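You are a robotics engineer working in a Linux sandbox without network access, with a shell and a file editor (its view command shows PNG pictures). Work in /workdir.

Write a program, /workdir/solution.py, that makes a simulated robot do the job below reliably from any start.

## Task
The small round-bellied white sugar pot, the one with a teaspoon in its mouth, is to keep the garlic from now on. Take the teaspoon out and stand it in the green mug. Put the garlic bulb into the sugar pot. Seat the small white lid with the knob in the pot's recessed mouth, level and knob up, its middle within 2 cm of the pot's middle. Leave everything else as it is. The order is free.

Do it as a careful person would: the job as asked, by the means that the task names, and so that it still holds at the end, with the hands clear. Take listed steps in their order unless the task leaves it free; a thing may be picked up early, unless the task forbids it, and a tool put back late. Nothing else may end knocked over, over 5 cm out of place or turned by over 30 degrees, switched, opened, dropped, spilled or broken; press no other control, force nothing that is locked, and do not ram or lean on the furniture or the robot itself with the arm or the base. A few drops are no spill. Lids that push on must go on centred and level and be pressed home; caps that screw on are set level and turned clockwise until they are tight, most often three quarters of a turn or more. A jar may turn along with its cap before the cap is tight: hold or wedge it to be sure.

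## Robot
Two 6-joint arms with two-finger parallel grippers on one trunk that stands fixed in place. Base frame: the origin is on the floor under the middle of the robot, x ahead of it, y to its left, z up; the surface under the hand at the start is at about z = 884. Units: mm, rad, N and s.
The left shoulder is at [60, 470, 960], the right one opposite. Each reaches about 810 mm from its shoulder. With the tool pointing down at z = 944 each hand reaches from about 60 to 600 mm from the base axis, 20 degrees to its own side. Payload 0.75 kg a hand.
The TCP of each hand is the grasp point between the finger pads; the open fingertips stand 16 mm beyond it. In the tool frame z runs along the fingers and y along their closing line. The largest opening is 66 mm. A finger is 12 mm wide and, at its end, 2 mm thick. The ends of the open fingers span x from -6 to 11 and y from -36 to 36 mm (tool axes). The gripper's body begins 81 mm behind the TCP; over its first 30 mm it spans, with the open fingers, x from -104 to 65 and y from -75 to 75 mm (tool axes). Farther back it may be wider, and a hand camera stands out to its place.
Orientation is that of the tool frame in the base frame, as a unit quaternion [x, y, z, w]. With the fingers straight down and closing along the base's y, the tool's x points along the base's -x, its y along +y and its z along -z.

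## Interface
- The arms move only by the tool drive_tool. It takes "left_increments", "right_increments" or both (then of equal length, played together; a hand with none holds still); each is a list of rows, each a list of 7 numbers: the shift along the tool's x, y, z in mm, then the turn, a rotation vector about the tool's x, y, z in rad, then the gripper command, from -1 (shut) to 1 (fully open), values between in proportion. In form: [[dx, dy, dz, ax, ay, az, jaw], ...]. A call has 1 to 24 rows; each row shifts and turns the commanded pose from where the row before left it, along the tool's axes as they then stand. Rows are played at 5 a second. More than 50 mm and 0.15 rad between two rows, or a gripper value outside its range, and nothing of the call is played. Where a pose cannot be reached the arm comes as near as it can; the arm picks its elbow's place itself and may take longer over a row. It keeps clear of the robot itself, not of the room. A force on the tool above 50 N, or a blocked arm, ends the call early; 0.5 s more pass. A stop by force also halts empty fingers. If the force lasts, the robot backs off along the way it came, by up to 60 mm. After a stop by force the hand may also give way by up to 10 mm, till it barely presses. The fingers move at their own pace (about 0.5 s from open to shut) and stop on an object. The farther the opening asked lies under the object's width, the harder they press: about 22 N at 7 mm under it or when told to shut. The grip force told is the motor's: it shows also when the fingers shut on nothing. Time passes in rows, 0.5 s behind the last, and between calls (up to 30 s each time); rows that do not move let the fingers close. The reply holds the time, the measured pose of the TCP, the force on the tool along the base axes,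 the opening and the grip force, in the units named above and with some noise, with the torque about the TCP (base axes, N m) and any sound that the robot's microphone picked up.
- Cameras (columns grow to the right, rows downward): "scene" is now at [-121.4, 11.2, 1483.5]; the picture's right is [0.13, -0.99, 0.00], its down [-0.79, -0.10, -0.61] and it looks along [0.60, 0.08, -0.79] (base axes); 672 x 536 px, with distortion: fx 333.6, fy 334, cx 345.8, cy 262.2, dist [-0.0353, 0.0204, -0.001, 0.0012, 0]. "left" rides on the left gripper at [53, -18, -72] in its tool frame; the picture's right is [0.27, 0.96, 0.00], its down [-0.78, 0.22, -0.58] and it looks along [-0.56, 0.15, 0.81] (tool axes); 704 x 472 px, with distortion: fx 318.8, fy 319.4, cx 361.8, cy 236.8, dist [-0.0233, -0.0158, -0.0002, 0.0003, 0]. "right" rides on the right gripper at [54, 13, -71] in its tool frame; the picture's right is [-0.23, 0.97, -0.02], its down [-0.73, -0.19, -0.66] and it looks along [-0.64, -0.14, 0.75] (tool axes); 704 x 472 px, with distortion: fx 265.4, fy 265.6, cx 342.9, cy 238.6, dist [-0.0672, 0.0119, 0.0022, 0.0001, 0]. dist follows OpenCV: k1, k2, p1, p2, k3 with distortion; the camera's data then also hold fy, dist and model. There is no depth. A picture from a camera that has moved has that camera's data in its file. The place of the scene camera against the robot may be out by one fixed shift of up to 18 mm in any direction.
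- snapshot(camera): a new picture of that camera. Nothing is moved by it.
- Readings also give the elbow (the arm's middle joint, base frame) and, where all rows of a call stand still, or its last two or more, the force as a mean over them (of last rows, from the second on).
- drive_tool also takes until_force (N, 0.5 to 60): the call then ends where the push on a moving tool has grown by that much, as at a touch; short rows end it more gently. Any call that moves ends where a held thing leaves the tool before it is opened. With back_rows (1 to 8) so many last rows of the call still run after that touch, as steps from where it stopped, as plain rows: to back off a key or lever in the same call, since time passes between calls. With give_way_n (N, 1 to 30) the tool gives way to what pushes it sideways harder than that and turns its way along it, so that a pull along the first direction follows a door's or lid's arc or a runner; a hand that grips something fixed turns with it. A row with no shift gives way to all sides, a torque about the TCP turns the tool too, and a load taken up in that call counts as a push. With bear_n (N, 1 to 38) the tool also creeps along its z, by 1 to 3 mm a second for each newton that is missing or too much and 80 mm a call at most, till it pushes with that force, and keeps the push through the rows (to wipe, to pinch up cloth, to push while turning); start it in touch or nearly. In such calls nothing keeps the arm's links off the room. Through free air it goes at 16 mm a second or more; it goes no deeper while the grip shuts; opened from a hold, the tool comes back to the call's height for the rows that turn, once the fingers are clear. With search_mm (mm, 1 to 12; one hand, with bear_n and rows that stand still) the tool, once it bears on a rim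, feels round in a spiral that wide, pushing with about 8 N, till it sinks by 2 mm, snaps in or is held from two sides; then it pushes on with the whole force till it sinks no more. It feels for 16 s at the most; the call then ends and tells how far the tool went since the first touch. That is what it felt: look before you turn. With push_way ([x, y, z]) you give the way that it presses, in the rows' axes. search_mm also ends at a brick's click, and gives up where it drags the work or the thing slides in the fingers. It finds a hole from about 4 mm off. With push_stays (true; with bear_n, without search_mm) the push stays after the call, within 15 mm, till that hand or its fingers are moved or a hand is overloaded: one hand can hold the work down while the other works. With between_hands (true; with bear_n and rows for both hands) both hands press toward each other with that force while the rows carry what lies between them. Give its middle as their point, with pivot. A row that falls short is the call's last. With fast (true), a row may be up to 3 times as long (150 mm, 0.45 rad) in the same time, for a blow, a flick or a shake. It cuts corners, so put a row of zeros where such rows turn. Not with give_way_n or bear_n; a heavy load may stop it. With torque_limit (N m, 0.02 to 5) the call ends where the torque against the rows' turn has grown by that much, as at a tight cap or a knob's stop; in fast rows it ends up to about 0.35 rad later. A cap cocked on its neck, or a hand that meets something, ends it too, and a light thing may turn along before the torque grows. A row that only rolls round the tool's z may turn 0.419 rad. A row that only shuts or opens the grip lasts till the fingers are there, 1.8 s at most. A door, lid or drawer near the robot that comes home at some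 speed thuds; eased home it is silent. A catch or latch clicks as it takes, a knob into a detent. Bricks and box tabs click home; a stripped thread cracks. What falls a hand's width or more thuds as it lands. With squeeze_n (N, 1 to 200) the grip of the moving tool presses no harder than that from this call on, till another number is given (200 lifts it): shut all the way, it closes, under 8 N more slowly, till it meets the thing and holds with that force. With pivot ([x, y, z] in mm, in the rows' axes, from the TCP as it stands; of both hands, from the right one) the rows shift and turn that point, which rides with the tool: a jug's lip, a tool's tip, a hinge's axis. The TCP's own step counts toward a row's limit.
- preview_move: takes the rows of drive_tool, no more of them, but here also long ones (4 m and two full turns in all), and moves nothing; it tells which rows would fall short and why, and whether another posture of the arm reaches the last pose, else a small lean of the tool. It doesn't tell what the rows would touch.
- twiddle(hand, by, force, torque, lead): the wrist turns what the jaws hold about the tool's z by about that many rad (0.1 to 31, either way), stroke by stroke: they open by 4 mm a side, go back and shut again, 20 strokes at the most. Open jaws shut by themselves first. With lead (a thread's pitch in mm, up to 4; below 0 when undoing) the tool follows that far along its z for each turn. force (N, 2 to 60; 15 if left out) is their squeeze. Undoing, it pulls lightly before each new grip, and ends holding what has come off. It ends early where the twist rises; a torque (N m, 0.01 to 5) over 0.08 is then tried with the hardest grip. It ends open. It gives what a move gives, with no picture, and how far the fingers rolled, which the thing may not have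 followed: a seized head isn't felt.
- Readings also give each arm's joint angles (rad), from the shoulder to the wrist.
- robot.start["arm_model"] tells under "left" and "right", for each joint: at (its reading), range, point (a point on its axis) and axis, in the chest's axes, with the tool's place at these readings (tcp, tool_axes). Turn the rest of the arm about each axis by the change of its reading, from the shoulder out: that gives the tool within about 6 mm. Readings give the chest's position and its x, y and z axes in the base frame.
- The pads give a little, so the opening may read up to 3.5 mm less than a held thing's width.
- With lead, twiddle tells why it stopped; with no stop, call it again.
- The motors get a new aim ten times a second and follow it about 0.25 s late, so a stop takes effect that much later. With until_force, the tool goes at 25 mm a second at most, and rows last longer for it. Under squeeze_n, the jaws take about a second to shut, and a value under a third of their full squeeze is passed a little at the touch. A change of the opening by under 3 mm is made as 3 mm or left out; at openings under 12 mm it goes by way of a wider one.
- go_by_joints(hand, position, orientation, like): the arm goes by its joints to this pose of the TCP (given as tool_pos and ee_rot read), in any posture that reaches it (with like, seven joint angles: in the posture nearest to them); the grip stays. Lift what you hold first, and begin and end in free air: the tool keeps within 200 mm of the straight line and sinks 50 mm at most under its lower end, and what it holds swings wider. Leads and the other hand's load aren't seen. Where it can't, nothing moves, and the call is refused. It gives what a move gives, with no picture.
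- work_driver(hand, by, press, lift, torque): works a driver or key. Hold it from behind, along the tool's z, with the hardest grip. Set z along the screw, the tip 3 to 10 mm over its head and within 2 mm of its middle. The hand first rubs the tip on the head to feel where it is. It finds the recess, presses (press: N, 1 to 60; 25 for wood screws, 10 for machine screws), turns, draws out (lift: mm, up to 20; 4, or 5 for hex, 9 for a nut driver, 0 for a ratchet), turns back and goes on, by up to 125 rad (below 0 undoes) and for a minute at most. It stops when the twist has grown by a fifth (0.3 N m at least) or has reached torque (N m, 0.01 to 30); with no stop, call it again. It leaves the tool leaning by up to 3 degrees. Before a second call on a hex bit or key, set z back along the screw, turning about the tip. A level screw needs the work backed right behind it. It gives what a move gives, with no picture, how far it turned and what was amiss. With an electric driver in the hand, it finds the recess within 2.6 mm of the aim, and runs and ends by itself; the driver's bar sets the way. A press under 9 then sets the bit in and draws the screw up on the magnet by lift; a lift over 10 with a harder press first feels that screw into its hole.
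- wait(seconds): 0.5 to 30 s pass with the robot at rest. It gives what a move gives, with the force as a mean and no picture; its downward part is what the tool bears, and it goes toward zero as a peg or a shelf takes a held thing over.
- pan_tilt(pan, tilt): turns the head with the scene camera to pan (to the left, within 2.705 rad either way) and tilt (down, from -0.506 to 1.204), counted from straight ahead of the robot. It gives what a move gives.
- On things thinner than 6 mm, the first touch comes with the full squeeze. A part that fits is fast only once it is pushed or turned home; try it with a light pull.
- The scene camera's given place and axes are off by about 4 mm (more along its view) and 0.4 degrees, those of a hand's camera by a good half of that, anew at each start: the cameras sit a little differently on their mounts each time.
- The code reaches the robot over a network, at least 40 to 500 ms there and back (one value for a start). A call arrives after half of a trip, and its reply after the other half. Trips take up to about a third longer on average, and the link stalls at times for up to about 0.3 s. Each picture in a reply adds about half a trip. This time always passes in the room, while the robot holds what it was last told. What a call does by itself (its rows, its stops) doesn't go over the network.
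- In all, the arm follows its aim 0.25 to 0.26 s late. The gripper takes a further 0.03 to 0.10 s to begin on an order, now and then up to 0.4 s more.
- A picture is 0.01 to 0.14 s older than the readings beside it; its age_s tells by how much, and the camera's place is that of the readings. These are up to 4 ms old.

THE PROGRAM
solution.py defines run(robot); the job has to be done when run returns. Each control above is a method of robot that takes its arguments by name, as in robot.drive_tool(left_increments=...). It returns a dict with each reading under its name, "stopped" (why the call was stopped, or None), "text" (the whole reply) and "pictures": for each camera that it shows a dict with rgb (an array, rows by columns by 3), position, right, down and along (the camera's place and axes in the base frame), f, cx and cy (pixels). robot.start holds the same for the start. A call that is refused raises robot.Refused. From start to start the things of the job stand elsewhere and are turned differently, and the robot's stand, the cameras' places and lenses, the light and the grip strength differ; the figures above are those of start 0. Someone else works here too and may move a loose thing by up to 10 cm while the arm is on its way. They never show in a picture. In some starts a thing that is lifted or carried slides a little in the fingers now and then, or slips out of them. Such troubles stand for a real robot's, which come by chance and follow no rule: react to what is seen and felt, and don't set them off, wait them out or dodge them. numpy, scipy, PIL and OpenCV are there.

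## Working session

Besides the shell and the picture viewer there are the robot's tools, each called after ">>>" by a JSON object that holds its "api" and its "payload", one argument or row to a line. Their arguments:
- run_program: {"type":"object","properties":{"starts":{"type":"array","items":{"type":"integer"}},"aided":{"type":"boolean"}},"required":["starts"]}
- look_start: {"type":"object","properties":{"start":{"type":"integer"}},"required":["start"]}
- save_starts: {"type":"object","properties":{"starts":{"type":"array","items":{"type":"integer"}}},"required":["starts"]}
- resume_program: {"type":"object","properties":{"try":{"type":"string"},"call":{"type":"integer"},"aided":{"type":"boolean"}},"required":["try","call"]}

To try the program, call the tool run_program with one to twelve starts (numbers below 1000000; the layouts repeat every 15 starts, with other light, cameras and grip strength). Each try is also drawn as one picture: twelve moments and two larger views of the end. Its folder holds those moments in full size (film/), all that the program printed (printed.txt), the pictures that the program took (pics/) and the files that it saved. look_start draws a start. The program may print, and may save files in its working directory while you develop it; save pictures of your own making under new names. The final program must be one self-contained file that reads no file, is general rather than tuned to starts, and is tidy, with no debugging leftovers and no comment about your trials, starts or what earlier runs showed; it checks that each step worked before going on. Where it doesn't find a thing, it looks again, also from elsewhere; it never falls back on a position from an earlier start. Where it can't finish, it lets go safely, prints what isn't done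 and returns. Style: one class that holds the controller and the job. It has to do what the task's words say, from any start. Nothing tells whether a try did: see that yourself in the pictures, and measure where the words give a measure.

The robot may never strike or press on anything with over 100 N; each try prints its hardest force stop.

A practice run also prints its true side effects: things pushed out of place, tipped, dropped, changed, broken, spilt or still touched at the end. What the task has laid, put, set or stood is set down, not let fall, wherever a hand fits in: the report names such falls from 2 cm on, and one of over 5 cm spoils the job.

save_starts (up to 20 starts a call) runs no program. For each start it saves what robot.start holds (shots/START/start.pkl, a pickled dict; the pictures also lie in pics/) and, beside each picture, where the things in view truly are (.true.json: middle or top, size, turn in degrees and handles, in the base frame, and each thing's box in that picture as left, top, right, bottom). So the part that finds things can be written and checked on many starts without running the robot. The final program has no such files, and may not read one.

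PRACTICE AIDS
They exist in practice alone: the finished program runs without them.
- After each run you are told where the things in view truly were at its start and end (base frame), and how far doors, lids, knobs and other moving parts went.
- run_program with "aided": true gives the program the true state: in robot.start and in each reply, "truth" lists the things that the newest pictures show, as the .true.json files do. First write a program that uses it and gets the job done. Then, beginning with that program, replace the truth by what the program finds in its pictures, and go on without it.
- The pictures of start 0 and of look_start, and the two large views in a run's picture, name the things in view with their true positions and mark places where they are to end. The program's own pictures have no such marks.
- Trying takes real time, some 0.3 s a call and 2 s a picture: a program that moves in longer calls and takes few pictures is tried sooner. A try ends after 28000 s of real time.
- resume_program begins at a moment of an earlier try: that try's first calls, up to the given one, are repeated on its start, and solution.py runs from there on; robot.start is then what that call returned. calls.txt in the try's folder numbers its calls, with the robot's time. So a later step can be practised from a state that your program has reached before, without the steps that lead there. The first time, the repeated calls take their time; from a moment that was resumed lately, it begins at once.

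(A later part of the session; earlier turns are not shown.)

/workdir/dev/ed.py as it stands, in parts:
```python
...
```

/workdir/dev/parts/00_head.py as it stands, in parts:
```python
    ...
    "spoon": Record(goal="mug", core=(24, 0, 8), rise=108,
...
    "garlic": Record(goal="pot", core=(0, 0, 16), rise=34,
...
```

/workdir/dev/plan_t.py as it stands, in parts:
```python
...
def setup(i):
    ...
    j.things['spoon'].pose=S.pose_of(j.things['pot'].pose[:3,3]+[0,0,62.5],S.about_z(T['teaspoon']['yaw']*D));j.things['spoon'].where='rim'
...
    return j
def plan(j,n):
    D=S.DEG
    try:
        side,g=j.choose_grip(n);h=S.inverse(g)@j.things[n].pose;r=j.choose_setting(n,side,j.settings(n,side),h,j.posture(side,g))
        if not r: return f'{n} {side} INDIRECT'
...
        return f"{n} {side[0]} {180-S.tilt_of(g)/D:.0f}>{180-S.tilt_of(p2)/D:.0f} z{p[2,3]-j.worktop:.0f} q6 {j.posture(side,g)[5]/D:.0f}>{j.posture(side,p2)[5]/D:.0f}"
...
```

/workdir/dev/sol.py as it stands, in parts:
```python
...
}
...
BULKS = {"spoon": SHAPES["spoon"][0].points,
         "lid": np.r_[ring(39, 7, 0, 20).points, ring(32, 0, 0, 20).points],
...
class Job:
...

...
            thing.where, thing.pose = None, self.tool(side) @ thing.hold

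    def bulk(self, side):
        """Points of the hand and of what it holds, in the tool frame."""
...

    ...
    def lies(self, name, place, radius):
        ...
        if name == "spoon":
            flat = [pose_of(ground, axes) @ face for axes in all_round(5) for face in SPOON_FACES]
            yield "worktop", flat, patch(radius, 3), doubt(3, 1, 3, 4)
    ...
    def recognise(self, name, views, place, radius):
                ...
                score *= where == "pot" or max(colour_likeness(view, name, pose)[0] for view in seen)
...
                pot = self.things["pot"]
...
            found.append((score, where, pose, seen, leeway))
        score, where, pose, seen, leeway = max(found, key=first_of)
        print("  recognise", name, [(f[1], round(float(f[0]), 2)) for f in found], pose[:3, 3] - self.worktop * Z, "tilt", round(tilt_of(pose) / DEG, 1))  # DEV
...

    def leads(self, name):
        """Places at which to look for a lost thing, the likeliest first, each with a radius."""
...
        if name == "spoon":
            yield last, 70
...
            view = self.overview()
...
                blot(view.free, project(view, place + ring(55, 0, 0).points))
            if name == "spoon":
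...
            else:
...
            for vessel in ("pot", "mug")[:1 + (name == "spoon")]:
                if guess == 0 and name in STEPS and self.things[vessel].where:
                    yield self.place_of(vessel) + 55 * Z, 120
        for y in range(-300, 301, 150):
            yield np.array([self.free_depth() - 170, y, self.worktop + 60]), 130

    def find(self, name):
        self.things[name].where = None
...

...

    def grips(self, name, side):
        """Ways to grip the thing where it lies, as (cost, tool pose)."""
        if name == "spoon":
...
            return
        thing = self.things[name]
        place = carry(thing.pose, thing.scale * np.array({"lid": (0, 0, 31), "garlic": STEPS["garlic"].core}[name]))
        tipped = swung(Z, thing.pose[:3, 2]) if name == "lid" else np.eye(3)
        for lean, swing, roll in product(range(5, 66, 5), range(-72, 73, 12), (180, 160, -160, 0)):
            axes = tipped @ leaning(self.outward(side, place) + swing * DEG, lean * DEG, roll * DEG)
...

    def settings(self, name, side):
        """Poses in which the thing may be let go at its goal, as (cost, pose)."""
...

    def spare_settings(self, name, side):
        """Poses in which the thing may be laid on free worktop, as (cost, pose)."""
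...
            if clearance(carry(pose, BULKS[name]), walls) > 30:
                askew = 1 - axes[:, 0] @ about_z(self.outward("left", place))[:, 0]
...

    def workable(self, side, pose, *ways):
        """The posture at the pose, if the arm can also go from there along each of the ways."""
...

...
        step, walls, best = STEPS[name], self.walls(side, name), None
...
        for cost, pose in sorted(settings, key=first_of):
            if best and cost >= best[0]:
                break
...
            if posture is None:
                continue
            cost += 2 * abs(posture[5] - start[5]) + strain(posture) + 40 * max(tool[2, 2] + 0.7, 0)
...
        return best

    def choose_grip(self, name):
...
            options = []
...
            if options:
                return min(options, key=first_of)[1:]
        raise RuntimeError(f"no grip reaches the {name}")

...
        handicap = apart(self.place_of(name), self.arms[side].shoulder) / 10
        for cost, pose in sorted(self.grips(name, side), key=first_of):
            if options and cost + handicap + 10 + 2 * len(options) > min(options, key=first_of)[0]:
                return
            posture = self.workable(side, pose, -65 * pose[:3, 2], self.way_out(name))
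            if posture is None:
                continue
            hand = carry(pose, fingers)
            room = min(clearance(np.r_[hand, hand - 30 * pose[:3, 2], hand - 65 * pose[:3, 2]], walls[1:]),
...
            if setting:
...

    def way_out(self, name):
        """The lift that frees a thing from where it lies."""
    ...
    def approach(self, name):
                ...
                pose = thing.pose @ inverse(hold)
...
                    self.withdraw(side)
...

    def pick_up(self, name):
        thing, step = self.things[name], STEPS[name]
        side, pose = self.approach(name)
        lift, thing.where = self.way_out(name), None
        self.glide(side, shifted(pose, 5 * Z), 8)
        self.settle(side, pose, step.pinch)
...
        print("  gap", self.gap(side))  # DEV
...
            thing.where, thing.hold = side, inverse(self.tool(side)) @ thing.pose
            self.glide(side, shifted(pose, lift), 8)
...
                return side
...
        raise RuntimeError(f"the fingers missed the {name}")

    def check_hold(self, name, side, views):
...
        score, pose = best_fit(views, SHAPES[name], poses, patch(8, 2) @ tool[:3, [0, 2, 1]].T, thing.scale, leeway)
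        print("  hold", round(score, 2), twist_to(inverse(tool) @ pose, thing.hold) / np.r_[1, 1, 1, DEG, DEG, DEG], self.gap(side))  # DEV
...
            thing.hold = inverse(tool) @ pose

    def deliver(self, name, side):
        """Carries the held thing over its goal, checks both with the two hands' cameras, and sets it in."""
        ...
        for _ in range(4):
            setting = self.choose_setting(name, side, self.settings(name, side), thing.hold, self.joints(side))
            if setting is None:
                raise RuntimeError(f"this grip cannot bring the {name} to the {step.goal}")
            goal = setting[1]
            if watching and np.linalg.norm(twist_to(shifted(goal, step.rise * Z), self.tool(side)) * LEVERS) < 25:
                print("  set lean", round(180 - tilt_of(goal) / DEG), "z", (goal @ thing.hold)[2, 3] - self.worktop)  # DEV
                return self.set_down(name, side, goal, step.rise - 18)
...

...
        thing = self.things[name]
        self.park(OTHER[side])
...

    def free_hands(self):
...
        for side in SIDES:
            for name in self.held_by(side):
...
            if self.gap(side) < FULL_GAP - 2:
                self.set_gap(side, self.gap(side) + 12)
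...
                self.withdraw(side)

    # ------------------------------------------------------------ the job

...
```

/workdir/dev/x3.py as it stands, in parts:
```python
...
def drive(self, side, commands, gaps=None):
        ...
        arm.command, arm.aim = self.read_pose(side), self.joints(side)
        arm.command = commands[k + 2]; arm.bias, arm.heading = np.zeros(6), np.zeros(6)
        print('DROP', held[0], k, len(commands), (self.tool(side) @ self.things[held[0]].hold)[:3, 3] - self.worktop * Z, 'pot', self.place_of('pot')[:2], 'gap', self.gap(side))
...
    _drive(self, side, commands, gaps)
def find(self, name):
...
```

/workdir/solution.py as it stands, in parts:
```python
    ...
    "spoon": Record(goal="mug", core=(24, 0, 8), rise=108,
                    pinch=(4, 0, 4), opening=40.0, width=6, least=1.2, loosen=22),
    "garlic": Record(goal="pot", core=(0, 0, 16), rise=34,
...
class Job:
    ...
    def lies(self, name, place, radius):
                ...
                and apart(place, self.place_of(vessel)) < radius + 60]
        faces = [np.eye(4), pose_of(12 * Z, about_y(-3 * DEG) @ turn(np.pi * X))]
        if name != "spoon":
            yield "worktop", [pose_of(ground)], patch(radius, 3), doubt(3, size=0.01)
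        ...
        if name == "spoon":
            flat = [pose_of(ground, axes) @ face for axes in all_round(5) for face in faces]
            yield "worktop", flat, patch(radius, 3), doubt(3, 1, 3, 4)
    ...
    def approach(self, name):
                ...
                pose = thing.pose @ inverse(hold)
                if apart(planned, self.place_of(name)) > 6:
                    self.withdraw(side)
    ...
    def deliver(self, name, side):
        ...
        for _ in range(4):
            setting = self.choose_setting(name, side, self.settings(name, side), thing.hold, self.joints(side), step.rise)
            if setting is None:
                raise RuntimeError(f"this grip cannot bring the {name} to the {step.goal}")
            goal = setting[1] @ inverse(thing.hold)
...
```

```bash
cd /workdir/dev; python - <<'E'
from ed import *
method('60','grips','''
    def spoon_grips(self):
        """Ways to grip the spoon's handle across its width, as (cost, tool pose)."""
        spoon, tips = self.things["spoon"], hand_points(STEPS["spoon"].opening)[:8]
        for angle, roll, cant in product(range(-125, 126, 10), (0, np.pi), (0, 8, -8, 17, -17, 27, -27)):
            axes = spoon.pose[:3, :3] @ turn(cant * DEG * X) @ about_y((90 + angle) * DEG) @ about_z(roll)
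            unseen = axes[:, 0] @ spoon.pose[:3, 0] < -0.3
            for along in (-58, -54, -46, -36, -26, -16, 0, 16) if axes[2, 2] < -0.2 else ():
                place = carry(spoon.pose, spoon.scale * np.r_[along, 0, np.interp(along, *SPOON_ARCH)])
                pose = aimed(axes, STEPS["spoon"].pinch, place)
                lift = max(self.worktop - 0.5 - carry(pose, tips)[:, 2].min(), 0)
                if carry(pose, tips).reshape(2, 4, 3)[..., 2].min(axis=1).max() + lift < place[2] - 1:
                    cost = abs(abs(angle) - 55) + abs(cant) + max(3 * (-50 - along), (46 + along) / 2)
                    yield cost + 4 * lift + 25 * unseen, shifted(pose, lift * Z)

    def grips(self, name, side):
        """Ways to grip the thing where it lies, as (cost, tool pose)."""
        if name == "spoon":
            yield from self.spoon_grips()
            return
        thing = self.things[name]
        place = carry(thing.pose, thing.scale * np.array({"lid": (0, 0, 31), "garlic": STEPS["garlic"].core}[name]))
        tipped = swung(Z, thing.pose[:3, 2]) if name == "lid" else np.eye(3)
        for lean, swing, roll in product(range(5, 66, 5), range(-72, 73, 12), (180, 160, -160, 0)):
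            axes = tipped @ leaning(self.outward(side, place) + swing * DEG, lean * DEG, roll * DEG)
            cost = abs(lean - 27) + abs(swing) / 5 + min(180 - abs(roll), 45)
            yield cost + 30 * abs(axes[:, 1] @ thing.pose[:3, 2]), aimed(axes, STEPS[name].pinch, place)
''')
sub('00','opening=40.0, width=6, least=1.2','opening=24.0, width=6, least=1.2')
method('60','spare_settings','''
    def spare_settings(self, name, side):
        """Poses in which the thing may be laid on free worktop, as (cost, pose)."""
        walls = self.walls(side, name)[1:]
        faces = SPOON_FACES if name == "spoon" else [np.eye(4)]
        for place, axes, face in product(self.spare_places, all_round(30), faces):
            pose = pose_of(place + 3 * Z, axes) @ face
            if clearance(carry(pose, BULKS[name]), walls) > 30:
                askew = 1 - axes[:, 0] @ about_z(self.outward("left", place))[:, 0]
                yield abs(place[1] - 40) / 5 + 20 * askew * (name == "spoon"), pose
''')
sub('50','''        faces = [np.eye(4), pose_of(12 * Z, about_y(-3 * DEG) @ turn(np.pi * X))]
''','')
sub('50','for face in faces]','for face in SPOON_FACES]')
sub('20','''BULKS = {''','''SPOON_FACES = [np.eye(4), pose_of(12 * Z, about_y(-3 * DEG) @ turn(np.pi * X))]
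BULKS = {''')
method('60','choose_grip','''
    def choose_grip(self, name):
        """The cheapest grip that takes the thing to its goal, or else to a better place: (side, pose)."""
        for destinations in (self.settings, self.spare_settings):
            options = []
            for side in sorted(SIDES, key=lambda side: apart(self.place_of(name), self.arms[side].shoulder)):
                self.add_grips(options, name, side, list(destinations(name, side)))
            if options:
                return min(options, key=first_of)[1:]
        raise RuntimeError(f"no grip reaches the {name}")

    def add_grips(self, options, name, side, settings):
        """Adds this hand's cheapest grips that lead to one of the settings, as (cost, side, pose)."""
        thing, step, walls = self.things[name], STEPS[name], self.walls(side, name)
        fingers = np.r_[hand_points(step.opening), hand_points(step.width)[:48]]
        handicap = apart(self.place_of(name), self.arms[side].shoulder) / 10
        for cost, pose in sorted(self.grips(name, side), key=first_of):
            if options and cost + handicap + 10 + 2 * len(options) > min(options, key=first_of)[0]:
                return
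            posture = self.workable(side, pose, -65 * pose[:3, 2], self.way_out(name))
            if posture is None:
                continue
            hand = carry(pose, fingers)
            room = min(clearance(np.r_[hand, hand - 30 * pose[:3, 2], hand - 65 * pose[:3, 2]], walls[1:]),
                       clearance(hand[fingers[:, 2] < -30], walls[:1]))
            setting = room > 3 and self.choose_setting(name, side, settings, inverse(pose) @ thing.pose, posture)
            if setting:
                options.append((cost + handicap + strain(posture) + 2 * max(9 - room, 0) + setting[0], side, pose))
''')
method('60','choose_setting','''
    def choose_setting(self, name, side, settings, hold, start):
        """The cheapest setting that the arm reaches with the hand clear: (cost, tool pose), or None."""
        step, walls, best = STEPS[name], self.walls(side, name), None
        fingers = hand_points(round((self.gap(side) if self.held_by(side) else step.width) + step.loosen))
        to_tool = inverse(hold)
        for cost, pose in sorted(settings, key=first_of):
            if best and cost >= best[0]:
                break
            tool = pose @ to_tool
            posture = self.workable(side, tool, step.rise * Z) if tool[2, 2] < 0 else None
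            if posture is None:
                continue
            cost += 2 * abs(posture[5] - start[5]) + strain(posture) + 40 * max(tool[2, 2] + 0.7, 0)
            if (not best or cost < best[0]) and clearance(carry(tool, fingers), walls) > 0:
                best = cost, tool
        return best
''')
sub('60','self.settings(name, side), thing.hold, self.joints(side), step.rise)','self.settings(name, side), thing.hold, self.joints(side))')
sub('60','''            goal = setting[1] @ inverse(thing.hold)
            if watching''','''            goal = setting[1]
            if watching''')
sub('60','"z", setting[1][2, 3] - self.worktop)','"z", (goal @ thing.hold)[2, 3] - self.worktop)')
method('60','free_hands','''
    def lay_down(self, name, side):
        """Lays the held thing on free worktop or, failing that, puts it back where it was."""
        thing = self.things[name]
        self.park(OTHER[side])
        setting = self.choose_setting(name, side, self.spare_settings(name, side), thing.hold, self.joints(side))
        goal, rise = (setting[1], 25) if setting else (thing.pose @ inverse(thing.hold), 60)
        self.carry_low(side, shifted(goal, rise * Z))
        self.set_down(name, side, goal, rise - 17)

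    def free_hands(self):
        """Lays down what is still held, and gets both hands clear."""
        for side in SIDES:
            for name in self.held_by(side):
                self.lay_down(name, side)
            if self.gap(side) < FULL_GAP - 2:
                self.set_gap(side, self.gap(side) + 12)
            if self.tool(side)[2, 3] < self.worktop + 120 or self.gap(side) < FULL_GAP - 2:
                self.withdraw(side)
''')
sub('30','''                arm.bias, arm.heading = np.zeros(6), np.zeros(6)
                raise''','''                arm.bias, arm.heading = np.zeros(6), np.zeros(6)
                if "left the tool" in reply["stopped"]:
                    self.lose_load(side)
                raise''')
sub('40','''    def bulk(self, side):''','''    def lose_load(self, side):
        """Notes that the hand holds nothing any more, and where the thing last was."""
        for thing in map(self.things.get, self.held_by(side)):
            thing.where, thing.pose = None, self.tool(side) @ thing.hold

    def bulk(self, side):''')
sub('60','''        thing.where, thing.pose = None, self.tool(side) @ thing.hold
        self.set_gap''','''        self.lose_load(side)
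        self.set_gap''')
sub('60','''                if apart(planned, self.place_of(name)) > 6:''','''                lifted = self.posture(side, shifted(pose, self.way_out(name)), 0.1)
                if apart(planned, self.place_of(name)) > 6 or lifted is None:''')
method('60','pick_up','''
    def pick_up(self, name):
        thing, step = self.things[name], STEPS[name]
        side, pose = self.approach(name)
        lift, thing.where = self.way_out(name), None
        self.glide(side, shifted(pose, 5 * Z), 8)
        self.settle(side, pose, step.pinch)
        felt = step.least < self.set_gap(side, 0) < step.width + 6
        print("  gap", self.gap(side))  # DEV
        # A spoon that has rolled onto its faces is too thin to be felt, so the camera has to tell.
        if felt or name == "spoon":
            thing.where, thing.hold = side, inverse(self.tool(side)) @ thing.pose
            self.glide(side, shifted(pose, lift), 8)
            if felt or agreement(self.look(side), SHAPES[name], thing.pose, thing.scale, patch(6, 1.5)).max() < 0.4:
                return side
            self.glide(side, pose, 8)
            self.lose_load(side)
        raise RuntimeError(f"the fingers missed the {name}")
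''')
method('60','check_hold','''
    def check_hold(self, name, side, views):
        """Measures how the thing now sits in the fingers, for it may have slid, swung or rolled."""
        thing, tool, pivot = self.things[name], self.tool(side), pose_of(STEPS[name].pinch)
        length = thing.hold[:3, 0]
        turns = {"spoon": product(range(-42, 43, 3), range(-90, 91, 30), (0, 6, -6)),
                 "lid": product(range(-24, 25, 6), [0], [0]), "garlic": [(0, 0, 0)]}[name]
        poses = [tool @ pivot @ pose_of(0 * Z, turn(swing * Y) @ turn(skew * np.cross(length, Y)) @ turn(roll * length))
                 @ inverse(pivot) @ thing.hold for swing, roll, skew in np.array(list(turns)) * DEG]
        leeway = doubt(2, 2) if name == "garlic" else doubt(2, 2, 3, 6)
        score, pose = best_fit(views, SHAPES[name], poses, patch(8, 2) @ tool[:3, [0, 2, 1]].T, thing.scale, leeway)
        print("  hold", round(score, 2), twist_to(inverse(tool) @ pose, thing.hold) / np.r_[1, 1, 1, DEG, DEG, DEG], self.gap(side))  # DEV
        if score > 0.3:
            thing.hold = inverse(tool) @ pose
''')
method('50','leads','''
    def leads(self, name):
        """Places at which to look for a lost thing, the likeliest first, each with a radius."""
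        last, tried = np.r_[self.place_of(name)[:2], self.worktop + 40], []
        if name == "spoon":
            yield last, 70
        for guess in range(4):
            view = self.overview()
            for place in tried[1:]:
                blot(view.free, project(view, place + ring(55, 0, 0).points))
            if name == "spoon":
                tried.append(self.greatest_change(view, last, 250))
            else:
                tried.append(self.search(name, view, last, 250 + 150 * guess)[1][:3, 3] + 30 * Z)
            print("  lead", name, tried[-1])  # DEV
            yield tried[-1], 70
            for vessel in ("pot", "mug")[:1 + (name == "spoon")]:
                if guess == 0 and name in STEPS and self.things[vessel].where:
                    yield self.place_of(vessel) + 55 * Z, 120
        for y in range(-300, 301, 150):
            yield np.array([self.free_depth() - 170, y, self.worktop + 60]), 130
''')
sub('50','''            found.append((score, where, pose, seen, leeway))
''','''            if (name, where) == ("lid", "pot"):
                pot = self.things["pot"]
                print("    open pot", np.mean([agreement(view, SHAPES["pot"], pot.pose, pot.scale) for view in views]), score)  # DEV
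                score *= score > np.mean([agreement(view, SHAPES["pot"], pot.pose, pot.scale) for view in views])
            found.append((score, where, pose, seen, leeway))
''')
E
python - <<'E'
s=open('/workdir/dev/plan_t.py').read()
s=s.replace(",j.posture(side,g),S.STEPS[n].rise)",",j.posture(side,g))").replace("p=r[1];p2=p@S.inverse(h)","p2=r[1];p=p2@h")
s=s.replace("    return j\n","    j.spare_places=[a+t*(b-a) for t in np.linspace(0,1,7) for a,b in S.combinations(map(j.place_of,S.WALLS),2)]\n    return j\n")
open('/workdir/dev/plan_t.py','w').write(s)
s=open('/workdir/dev/x3.py').read().replace("        raise RuntimeError('let go')","        self.lose_load(side); raise RuntimeError('let go')")
open('/workdir/dev/x3.py','w').write(s)
E
cat > mc.py <<'E'
from plan_t import *
D=S.DEG;Z=S.Z
def case(kind,seed):
    rng=np.random.default_rng(seed);j=setup(seed%15);pot,mug=j.place_of('pot'),j.place_of('mug');sp=j.things['spoon'];a=rng.uniform(-np.pi,np.pi);n='spoon'
    if kind=='flat':
        while True:
            a=rng.uniform(-np.pi,np.pi)
            p=S.pose_of(pot+rng.uniform(0,1)*(mug-pot)+np.r_[rng.normal(0,45,2),0],S.about_z(a))@S.SPOON_FACES[int(rng.random()<0.3)]
            if S.clearance(S.carry(p,S.BULKS['spoon']),j.walls('left','spoon')[1:])>0: break
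        sp.pose,sp.where=p,'worktop'
    elif kind=='pot': sp.pose,sp.where=S.pose_of(pot,S.about_z(a))@S.pose_of((-30,0,50.5),S.about_y(45.5*D)),'pot'
    elif kind=='rim': a=rng.normal(-1.5,0.6);sp.pose=S.pose_of(pot+np.r_[rng.normal(0,6,2),62],S.about_z(a))
    else:
        n=kind;sp.pose,sp.where=S.pose_of(mug,S.about_z(2.5))@S.pose_of((-14,0,60),S.about_y(57*D)),'mug';t=j.things[n];h=j.place_of(n)
        if n=='lid': j.things['garlic'].where='pot'
        while True:
            c=pot+rng.uniform(0,1)*(h-pot)+np.r_[rng.normal(0,70,2),0]
            p=S.aimed(S.about_z(a)@S.about_y(135*D),(0,0,16),c+24.3*Z) if n=='garlic' and rng.random()<0.5 else S.pose_of(c)
            if S.clearance(S.carry(p,S.BULKS[n]),j.walls('left',n)[1:])>0 and c[0]>pot[0]-130: break
        t.pose=p
    return j,n,a
if __name__=='__main__':
  for kind in sys.argv[2:]:
    bad=[];T=[];ind=0
    for seed in range(int(sys.argv[1])):
        j,n,a=case(kind,seed);t=time.time();r=plan(j,n);T.append(time.time()-t);ind+='INDIRECT' in r
        if 'no grip' in r: bad.append((seed,np.int_(j.place_of(n)-j.place_of('pot'))[:2].tolist(),round(a/D)))
    print(kind,'indirect',ind,'none',bad,'time',np.mean(T).round(1),max(T).__round__(1),flush=True)
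E
(timeout 550 python mc.py 30 flat rim > mc1.txt &  timeout 550 python mc.py 30 pot lid garlic > mc2.txt; wait); cat mc1.txt mc2.txt
```

```text
flat indirect 8 none [(2, [89, 45], 168), (5, [34, 80], -33), (8, [21, -58], 175), (9, [45, 158], 130), (10, [103, 163], -105), (12, [41, 103], 161), (14, [98, 110], 141), (17, [35, 67], -26), (22, [70, -80], -32), (27, [51, 97], -148)] time 0.3 0.9
rim indirect 5 none [(8, [-8, -2], -132)] time 0.3 1.0
pot indirect 1 none [(16, [-27, -12], 24)] time 0.5 3.1
lid indirect 0 none [] time 0.0 0.1
garlic indirect 0 none [(21, [92, 108], 101)] time 0.2 0.9
```

```bash
cd /workdir/dev; ls; wc -l parts/*; cat build.sh; cat parts/00_head.py parts/10_geom.py
```

```text
base.py
build.sh
cam.py
data.py
det.py
e1.py
e2.py
e3.py
e4.py
ed.py
fe.py
fr.py
ft.py
hv.py
ik1.py
kfit.py
kin0.py
lg.py
m0.png
m1.png
m2.png
mc.py
mc1.txt
mc2.txt
mem.py
mont.py
o.py
ov.py
parts
plan_t.py
pm.py
prof.py
replay.py
rp.py
s2.py
sc.py
sc_t.py
sfm.py
shp.py
shp2.py
sm.py
sol.py
st.py
stem.py
t1.py
t2.py
t3.py
tab.py
tail.py
topv.py
v1.py
x1.py
x2.py
x3.py
   72 parts/00_head.py
  223 parts/10_geom.py
  191 parts/20_shapes.py
  255 parts/30_class.py
  115 parts/40_plan.py
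  249 parts/50_see.py
  289 parts/60_job.py
 1394 total
#!/bin/bash
cd /workdir/dev
if [ "$1" = final ]; then cat parts/*.py | grep -v '# DEV' > ../solution.py; else cat parts/*.py $1 tail.py > ../solution.py; fi
python -m py_compile ../solution.py && wc -l ../solution.py
"""Stand the teaspoon in the green mug, put the garlic into the sugar pot, seat the lid.

The arms' readings are a few degrees off, so the program first calibrates both arms and
their cameras against the grain of the worktop. It then measures each thing by fitting
its outline to several pictures, and plans leaning grips that reach and keep clear.
Lengths are in mm, angles in rad; a pose is a 4 x 4 matrix in the base frame.
"""
from functools import lru_cache
from itertools import combinations, product
from operator import itemgetter
from types import SimpleNamespace as Record

import cv2
import numpy as np
from scipy.spatial.transform import Rotation

SIDES = ("left", "right")
OTHER = {"left": "right", "right": "left"}
DEG = np.pi / 180
X, Y, Z = np.eye(3)
first_of = itemgetter(0)

# What may be amiss in an arm, and by how much: joint zeros (0:6), tilt (6:8) and place
# (8:11) of its foot, link lengths (11:13), shift and turn of its camera (13:19).
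FLAW_SPREAD = np.r_[np.array([0.8, 0.6, 0.8, 2.5, 1.5, 2.5, 0.5, 0.5]) * DEG,
                    2, 2, 2, 0.7, 0.7, 3, 3, 5, np.full(3, 0.25 * DEG)]
PICTURE_SPREAD = np.r_[np.full(3, 0.3), np.full(3, 0.07 * DEG)]
JOINT_PLAY = np.array([0.08, 0.8, 0.2, 0.08, 0.1, 0.1]) * DEG
RAISE = np.array([0, -1, 0, 0, 0, 0])
SWEEP = np.array([600, 600, 450, 200, 250, 110])

# The hand in its own frame. Finger sections are (z, least x, greatest x, thickness).
FULL_GAP = 66.0
FINGER_SECTIONS = ([(18, -4, 10, 4), (-25, -13, 25, 18)],
                   [(-25, -13, 27, 24), (-40, -16, 34, 30), (-52, -19, 33, 32), (-70, -26, 20, 32)])
FINGER_EDGES = np.array([[(-1.6, 33.2, 16), (8.2, 33.2, 16)],
                         [(-6.1, 33.2, -9), (-1.6, 33.2, 16)],
                         [(8.3, 35.0, 16), (13.5, 45.5, -9)]])
HAND_BOXES = (((-25, -75, -115), (25, 75, -81)), ((30, -32, -95), (72, 32, -54)),
              ((-104, -24, -150), (-40, 24, -93)), ((-40, -40, -230), (40, 40, -115)))

# Each standing thing as round walls to keep clear of: (inner radius, outer radius, height).
WALLS = {"pot": [(35, 39.5, 65.5), (33.5, 39.5, 62), (38, 45, 50)], "mug": [(34.5, 39.5, 96)],
         "garlic": [(0, 29, 34), (0, 11, 52)], "lid": [(0, 39, 16), (0, 10, 38)]}
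# How much brighter, warmer and greener than the worktop a thing may look: (least, most).
TINTS = {"mug": ((-1.5, -1.0, 0.22), (0.4, 1.5, 2.0)), "pot": ((0.1, -0.1, -0.14), (2.0, 0.45, 0.16)),
         "lid": ((0.07, -0.15, -0.18), (2.0, 0.55, 0.16)), "garlic": ((-0.4, 0.1, -0.12), (1.2, 0.7, 0.16))}

# The teaspoon along its length: half the handle's width, and the height of its edge.
SPOON_WIDTH = ((-66, -54, -34, -8, 13, 21), (3.0, 3.5, 3.0, 1.4, 0.7, 1.4))
SPOON_ARCH = ((-69, -54, -34, -8, 11, 25, 47, 70), (2.5, 1.0, 4.4, 10.4, 14.2, 12.6, 10.6, 12.0))

# The part of the worktop that the hands can reach: its middle, and its half sizes along x and y.
WORK_MIDDLE, WORK_SPAN = np.array([470.0, 0, 0]), np.array([260, 480])

# The first look round: what each hand faces, with which roll and swing (degrees).
TOURS = {"left": [("garlic", -60, -15), ("mug", -150, -20), ("pot", -165, -20), ("pot", -70, 0), ("mug", 0, 15),
                  ("pot", 70, 0), ("garlic", 100, 10), ("mug", 160, 25), ("garlic", 170, 25)],
         "right": [("lid", 60, 15), ("lid", 160, 20), ("pot", 165, 20), ("pot", 70, 0), ("lid", 0, -15),
                   ("pot", -70, 0), ("pot", -165, -20), ("lid", -170, -25)]}

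# For each thing to be moved: where it is to end, the point of it that the hand steers, the
# finger gaps that show it is held, how far above its place it waits, and how far the fingers open.
STEPS = {
    "spoon": Record(goal="mug", core=(24, 0, 8), rise=108,
                    pinch=(4, 0, 4), opening=24.0, width=6, least=1.2, loosen=22),
    "garlic": Record(goal="pot", core=(0, 0, 16), rise=34,
                     pinch=(4, 0, 5), opening=FULL_GAP, width=55, least=38, loosen=4.5),
    "lid": Record(goal="pot", core=(0, 0, 0), rise=28,
                  pinch=(4.5, 0, 4.5), opening=FULL_GAP, width=18, least=13, loosen=16),
}
LEVERS = np.array([1, 1, 1, 60, 60, 60])


# ---------------------------------------------------------------- geometry

def unit(v):
    return v / np.maximum(np.linalg.norm(v, axis=-1, keepdims=True), 1e-9)


def turn(vector):
    return Rotation.from_rotvec(vector).as_matrix()


def about_y(angle):
    c, s = np.cos(angle), np.sin(angle)
    return np.array([[c, 0, s], [0, 1, 0], [-s, 0, c]])


def about_z(angle):
    c, s = np.cos(angle), np.sin(angle)
    return np.array([[c, -s, 0], [s, c, 0], [0, 0, 1]])


def bearing(v):
    return np.arctan2(v[1], v[0])


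def pose_of(place, axes=np.eye(3)):
    pose = np.eye(4)
    pose[:3, :3], pose[:3, 3] = axes, place
    return pose


def inverse(pose):
    return pose_of(-pose[:3, 3] @ pose[:3, :3], pose[:3, :3].T)


def carry(pose, points):
    return np.asarray(points) @ pose[:3, :3].T + pose[:3, 3]


def shifted(pose, by):
    return pose_of(pose[:3, 3] + by, pose[:3, :3])


def nudged(pose, twist):
    """The pose shifted by twist[:3] and turned about its own origin by twist[3:]."""
    return pose_of(pose[:3, 3] + twist[:3], turn(twist[3:]) @ pose[:3, :3])


def twist_to(goal, pose):
    angles = Rotation.from_matrix(goal[:3, :3] @ pose[:3, :3].T).as_rotvec()
    return np.r_[goal[:3, 3] - pose[:3, 3], angles]


def slopes(function, at, steps):
    """How the pose that a function gives changes with each of its arguments."""
    now = function(at)
    return np.array([twist_to(function(at + step), now) for step in np.diag(steps)]).T / steps


def apart(first, second):
    """The level distance between two places."""
    return np.linalg.norm(first[:2] - second[:2])


def tilt_of(pose):
    return np.arccos(pose[2, 2].clip(-1, 1))


def swung(start, end):
    """The shortest turn that takes one direction to another."""
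    return turn(unit(np.cross(start, end)) * np.arccos(np.clip(unit(start) @ unit(end), -1, 1)))


def all_round(step):
    return [about_z(angle * DEG) for angle in range(0, 360, step)]


def leaning(azimuth, lean, roll=np.pi):
    """Tool axes that point down, leaning toward the azimuth; a roll of pi puts the camera on top."""
    return about_z(azimuth) @ about_y(np.pi - lean) @ about_z(roll)


def aimed(axes, point, place):
    """The pose with these axes that has a point of its own frame at the place."""
    return pose_of(place - axes @ point, axes)


def clearance(points, walls):
    """The least distance of the points from round walls, exact up to 50 mm; below zero inside one."""
    nearest = walls[:, :2].clip(points[:, :2].min(axis=0), points[:, :2].max(axis=0))
    x, y, inner, outer, top = walls[np.linalg.norm(walls[:, :2] - nearest, axis=1) < walls[:, 3] + 50].T[..., None]
    out = np.sqrt((points[:, 0] - x) ** 2 + (points[:, 1] - y) ** 2)
    beside, above = np.maximum(out - outer, inner - out), points[:, 2] - top
    outside = np.sqrt(beside.clip(0) ** 2 + above.clip(0) ** 2)
    return np.min(outside + np.minimum(np.maximum(beside, above), 0), initial=50)


def unbroken(postures):
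    """Whether all postures exist and follow on from each other without a flip of the wrist."""
    return all(q is not None for q in postures) and np.abs(np.diff(postures, axis=0)).max(initial=0) < 0.8


def strain(posture):
    """A cost for postures with the forearm rolled far or the wrist nearly straight."""
    return 5 * abs(posture[3]) + 20 * max(0.5 - posture[4], 0)


@lru_cache
def hand_points(gap):
    """Points all over the hand, in the tool frame."""
    points = [(x, sign * (gap / 2 + y), 16 - back)
              for back in (*range(0, 48, 4), 52, 62, 75, 88) for sign in (-1, 1)
              for x in (-2 - 0.18 * back, np.interp(back, (0, 25, 60), (8.5, 14, 34)))
              for y in (0, min(2.5 + 0.42 * back, 28))]
    for low, high in HAND_BOXES:
        points += product(*(np.linspace(a, b, (b - a) // 25 + 2) for a, b in zip(low, high)))
    return np.array(points)


# ---------------------------------------------------------------- pictures

def project(view, points, eye=None):
    """Pixels of the points; those behind the camera land far outside the picture."""
    local = carry(inverse(view.eye if eye is None else eye), points)
    depth = np.maximum(local[..., 2], 1e-3)
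    x, y = local[..., 0] / depth, local[..., 1] / depth
    k1, k2, p1, p2, k3 = view.dist
    r2 = np.minimum(x * x + y * y, view.widest)
    gain = 1 + r2 * (k1 + r2 * (k2 + r2 * k3)) + 2 * (p1 * y.clip(-3, 3) + p2 * x.clip(-3, 3))
    bent = np.stack([x * gain + p2 * r2, y * gain + p1 * r2], axis=-1)
    return (bent * view.focal + view.middle).clip(-2e4, 2e4)


def sample(image, pixels):
    """The image's values at fractional pixels; zero outside it."""
    flat = pixels.reshape(-1, 2).astype(np.float32)
    grid = np.resize(flat, (len(flat) // 256 + 1, 256, 2))
    values = cv2.remap(image, grid, None, cv2.INTER_LINEAR).reshape(-1, *image.shape[2:])
    return values[:len(flat)].reshape(pixels.shape[:-1] + image.shape[2:])


def blur(image, sigma):
    return cv2.GaussianBlur(image, (0, 0), sigma)


def tone(photo):
    """The logarithm of the colours of a photo, which is kept as (bytes, shape)."""
    return np.log(np.frombuffer(photo[0], np.uint8).reshape(photo[1]).astype(np.float32) + 12)


@lru_cache(10)
def contrast(photo, soften=None):
    """Brightness and two stressed colour differences."""
    if soften:
        return blur(contrast(photo), soften)
    channels = tone(photo) @ np.float32([[0.33, 1.5, -0.6], [0.34, 0, 1.2], [0.33, -1.5, -0.6]])
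    return np.dstack([blur(channels[..., 0], 0.7), blur(channels[..., 1:], 1.3)])


def blot(mask, pixels):
    cv2.fillConvexPoly(mask, cv2.convexHull(np.int32(np.round(pixels))), 0)


def peak_offset(values):
    """Per row: where its greatest value lies, in samples from the row's middle."""
    rows, at = np.arange(len(values)), values[:, 1:-1].argmax(axis=1) + 1
    before, top, after = (values[rows, at + k] for k in (-1, 0, 1))
    fraction = 0.5 * (after - before) / np.maximum(2 * top - before - after, 1e-9)
    return at + fraction.clip(-1, 1) - (values.shape[1] - 1) / 2


def grain_marks(view, height):
    """Specks of the worktop, found in a view of it from straight above: (sight lines, looks)."""
    eye = view.eye[:3, 3]
    above = eye[2] - height
    pitch = np.clip(1.1 * above / view.focal[0], 0.7, 1.4)
    middle = eye + view.eye[:3, 2] * above
    steps = (np.arange(480) - 240) * pitch
    plane = np.dstack([*np.meshgrid(middle[0] + steps, middle[1] + steps), np.full((480, 480), height)])
    pixels = project(view, plane)
    colour = sample(tone(view.photo), pixels)
    usable = np.float32((sample(view.free, pixels) > 0.99)
                        & (np.linalg.norm(plane - eye, axis=-1) < 2.2 * above)
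                        & (np.ptp(blur(colour, 2), axis=-1) < 0.6))

    def mean(values, sigma):
        return blur(values * usable, sigma / pitch) / (blur(usable, sigma / pitch) + 1e-4)

    grey = colour.mean(axis=-1)
    grain = mean(grey, 0.6) - mean(grey, 4)
    grain *= usable / np.sqrt(mean(grain ** 2, 8) + 1e-6)
    keys, looks = cv2.SIFT_create(900, 3, 0.04, 8, 1.2).detectAndCompute(
        np.uint8((128 + 32 * grain).clip(0, 255)), cv2.erode(np.uint8(usable), np.ones((9, 9))))
    if len(keys) < 20:
        return None
    spots = (np.array([key.pt for key in keys]) - 240.25) * pitch + middle[:2]
    return unit(carry(inverse(view.eye), np.c_[spots, np.full(len(spots), height)])), looks


def on_plane(eye, lines, height):
    """Where sight lines meet a level plane, and how that moves with the eye and the plane."""
    rays = lines @ eye[:3, :3].T
    run = rays / rays[:, 2:]
    reach = run * (height - eye[2, 3])
    moves = np.concatenate([np.tile(np.eye(3), (len(rays), 1, 1)), np.cross(np.eye(3), reach[:, None])], axis=1)
    moves -= moves[:, :, 2:] * run[:, None]
    return (eye[:3, 3] + reach)[:, :2], moves[:, :, :2].transpose(0, 2, 1).reshape(-1, 6), run[:, :2].ravel()


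def shared_marks(first, second, height):
    """Sight lines to the specks that both views show, or None."""
    pairs = cv2.BFMatcher().knnMatch(first.marks[1], second.marks[1], k=2)
    pairs = np.array([(a.queryIdx, a.trainIdx) for a, b in pairs if a.distance < 0.8 * b.distance])
    if len(pairs) < 10:
        return None
    lines = first.marks[0][pairs[:, 0]], second.marks[0][pairs[:, 1]]
    here, there = on_plane(first.eye, lines[0], height)[0], on_plane(second.eye, lines[1], height)[0]
    mapping, agree = cv2.estimateAffine2D(here.copy(), there.copy(), ransacReprojThreshold=2.0)
    if mapping is None or agree.sum() < 10 or np.abs(mapping[:, :2] - np.eye(2)).max() > 0.25:
        return None
    keep = np.flatnonzero(agree)
    return lines[0][keep], lines[1][keep]
```

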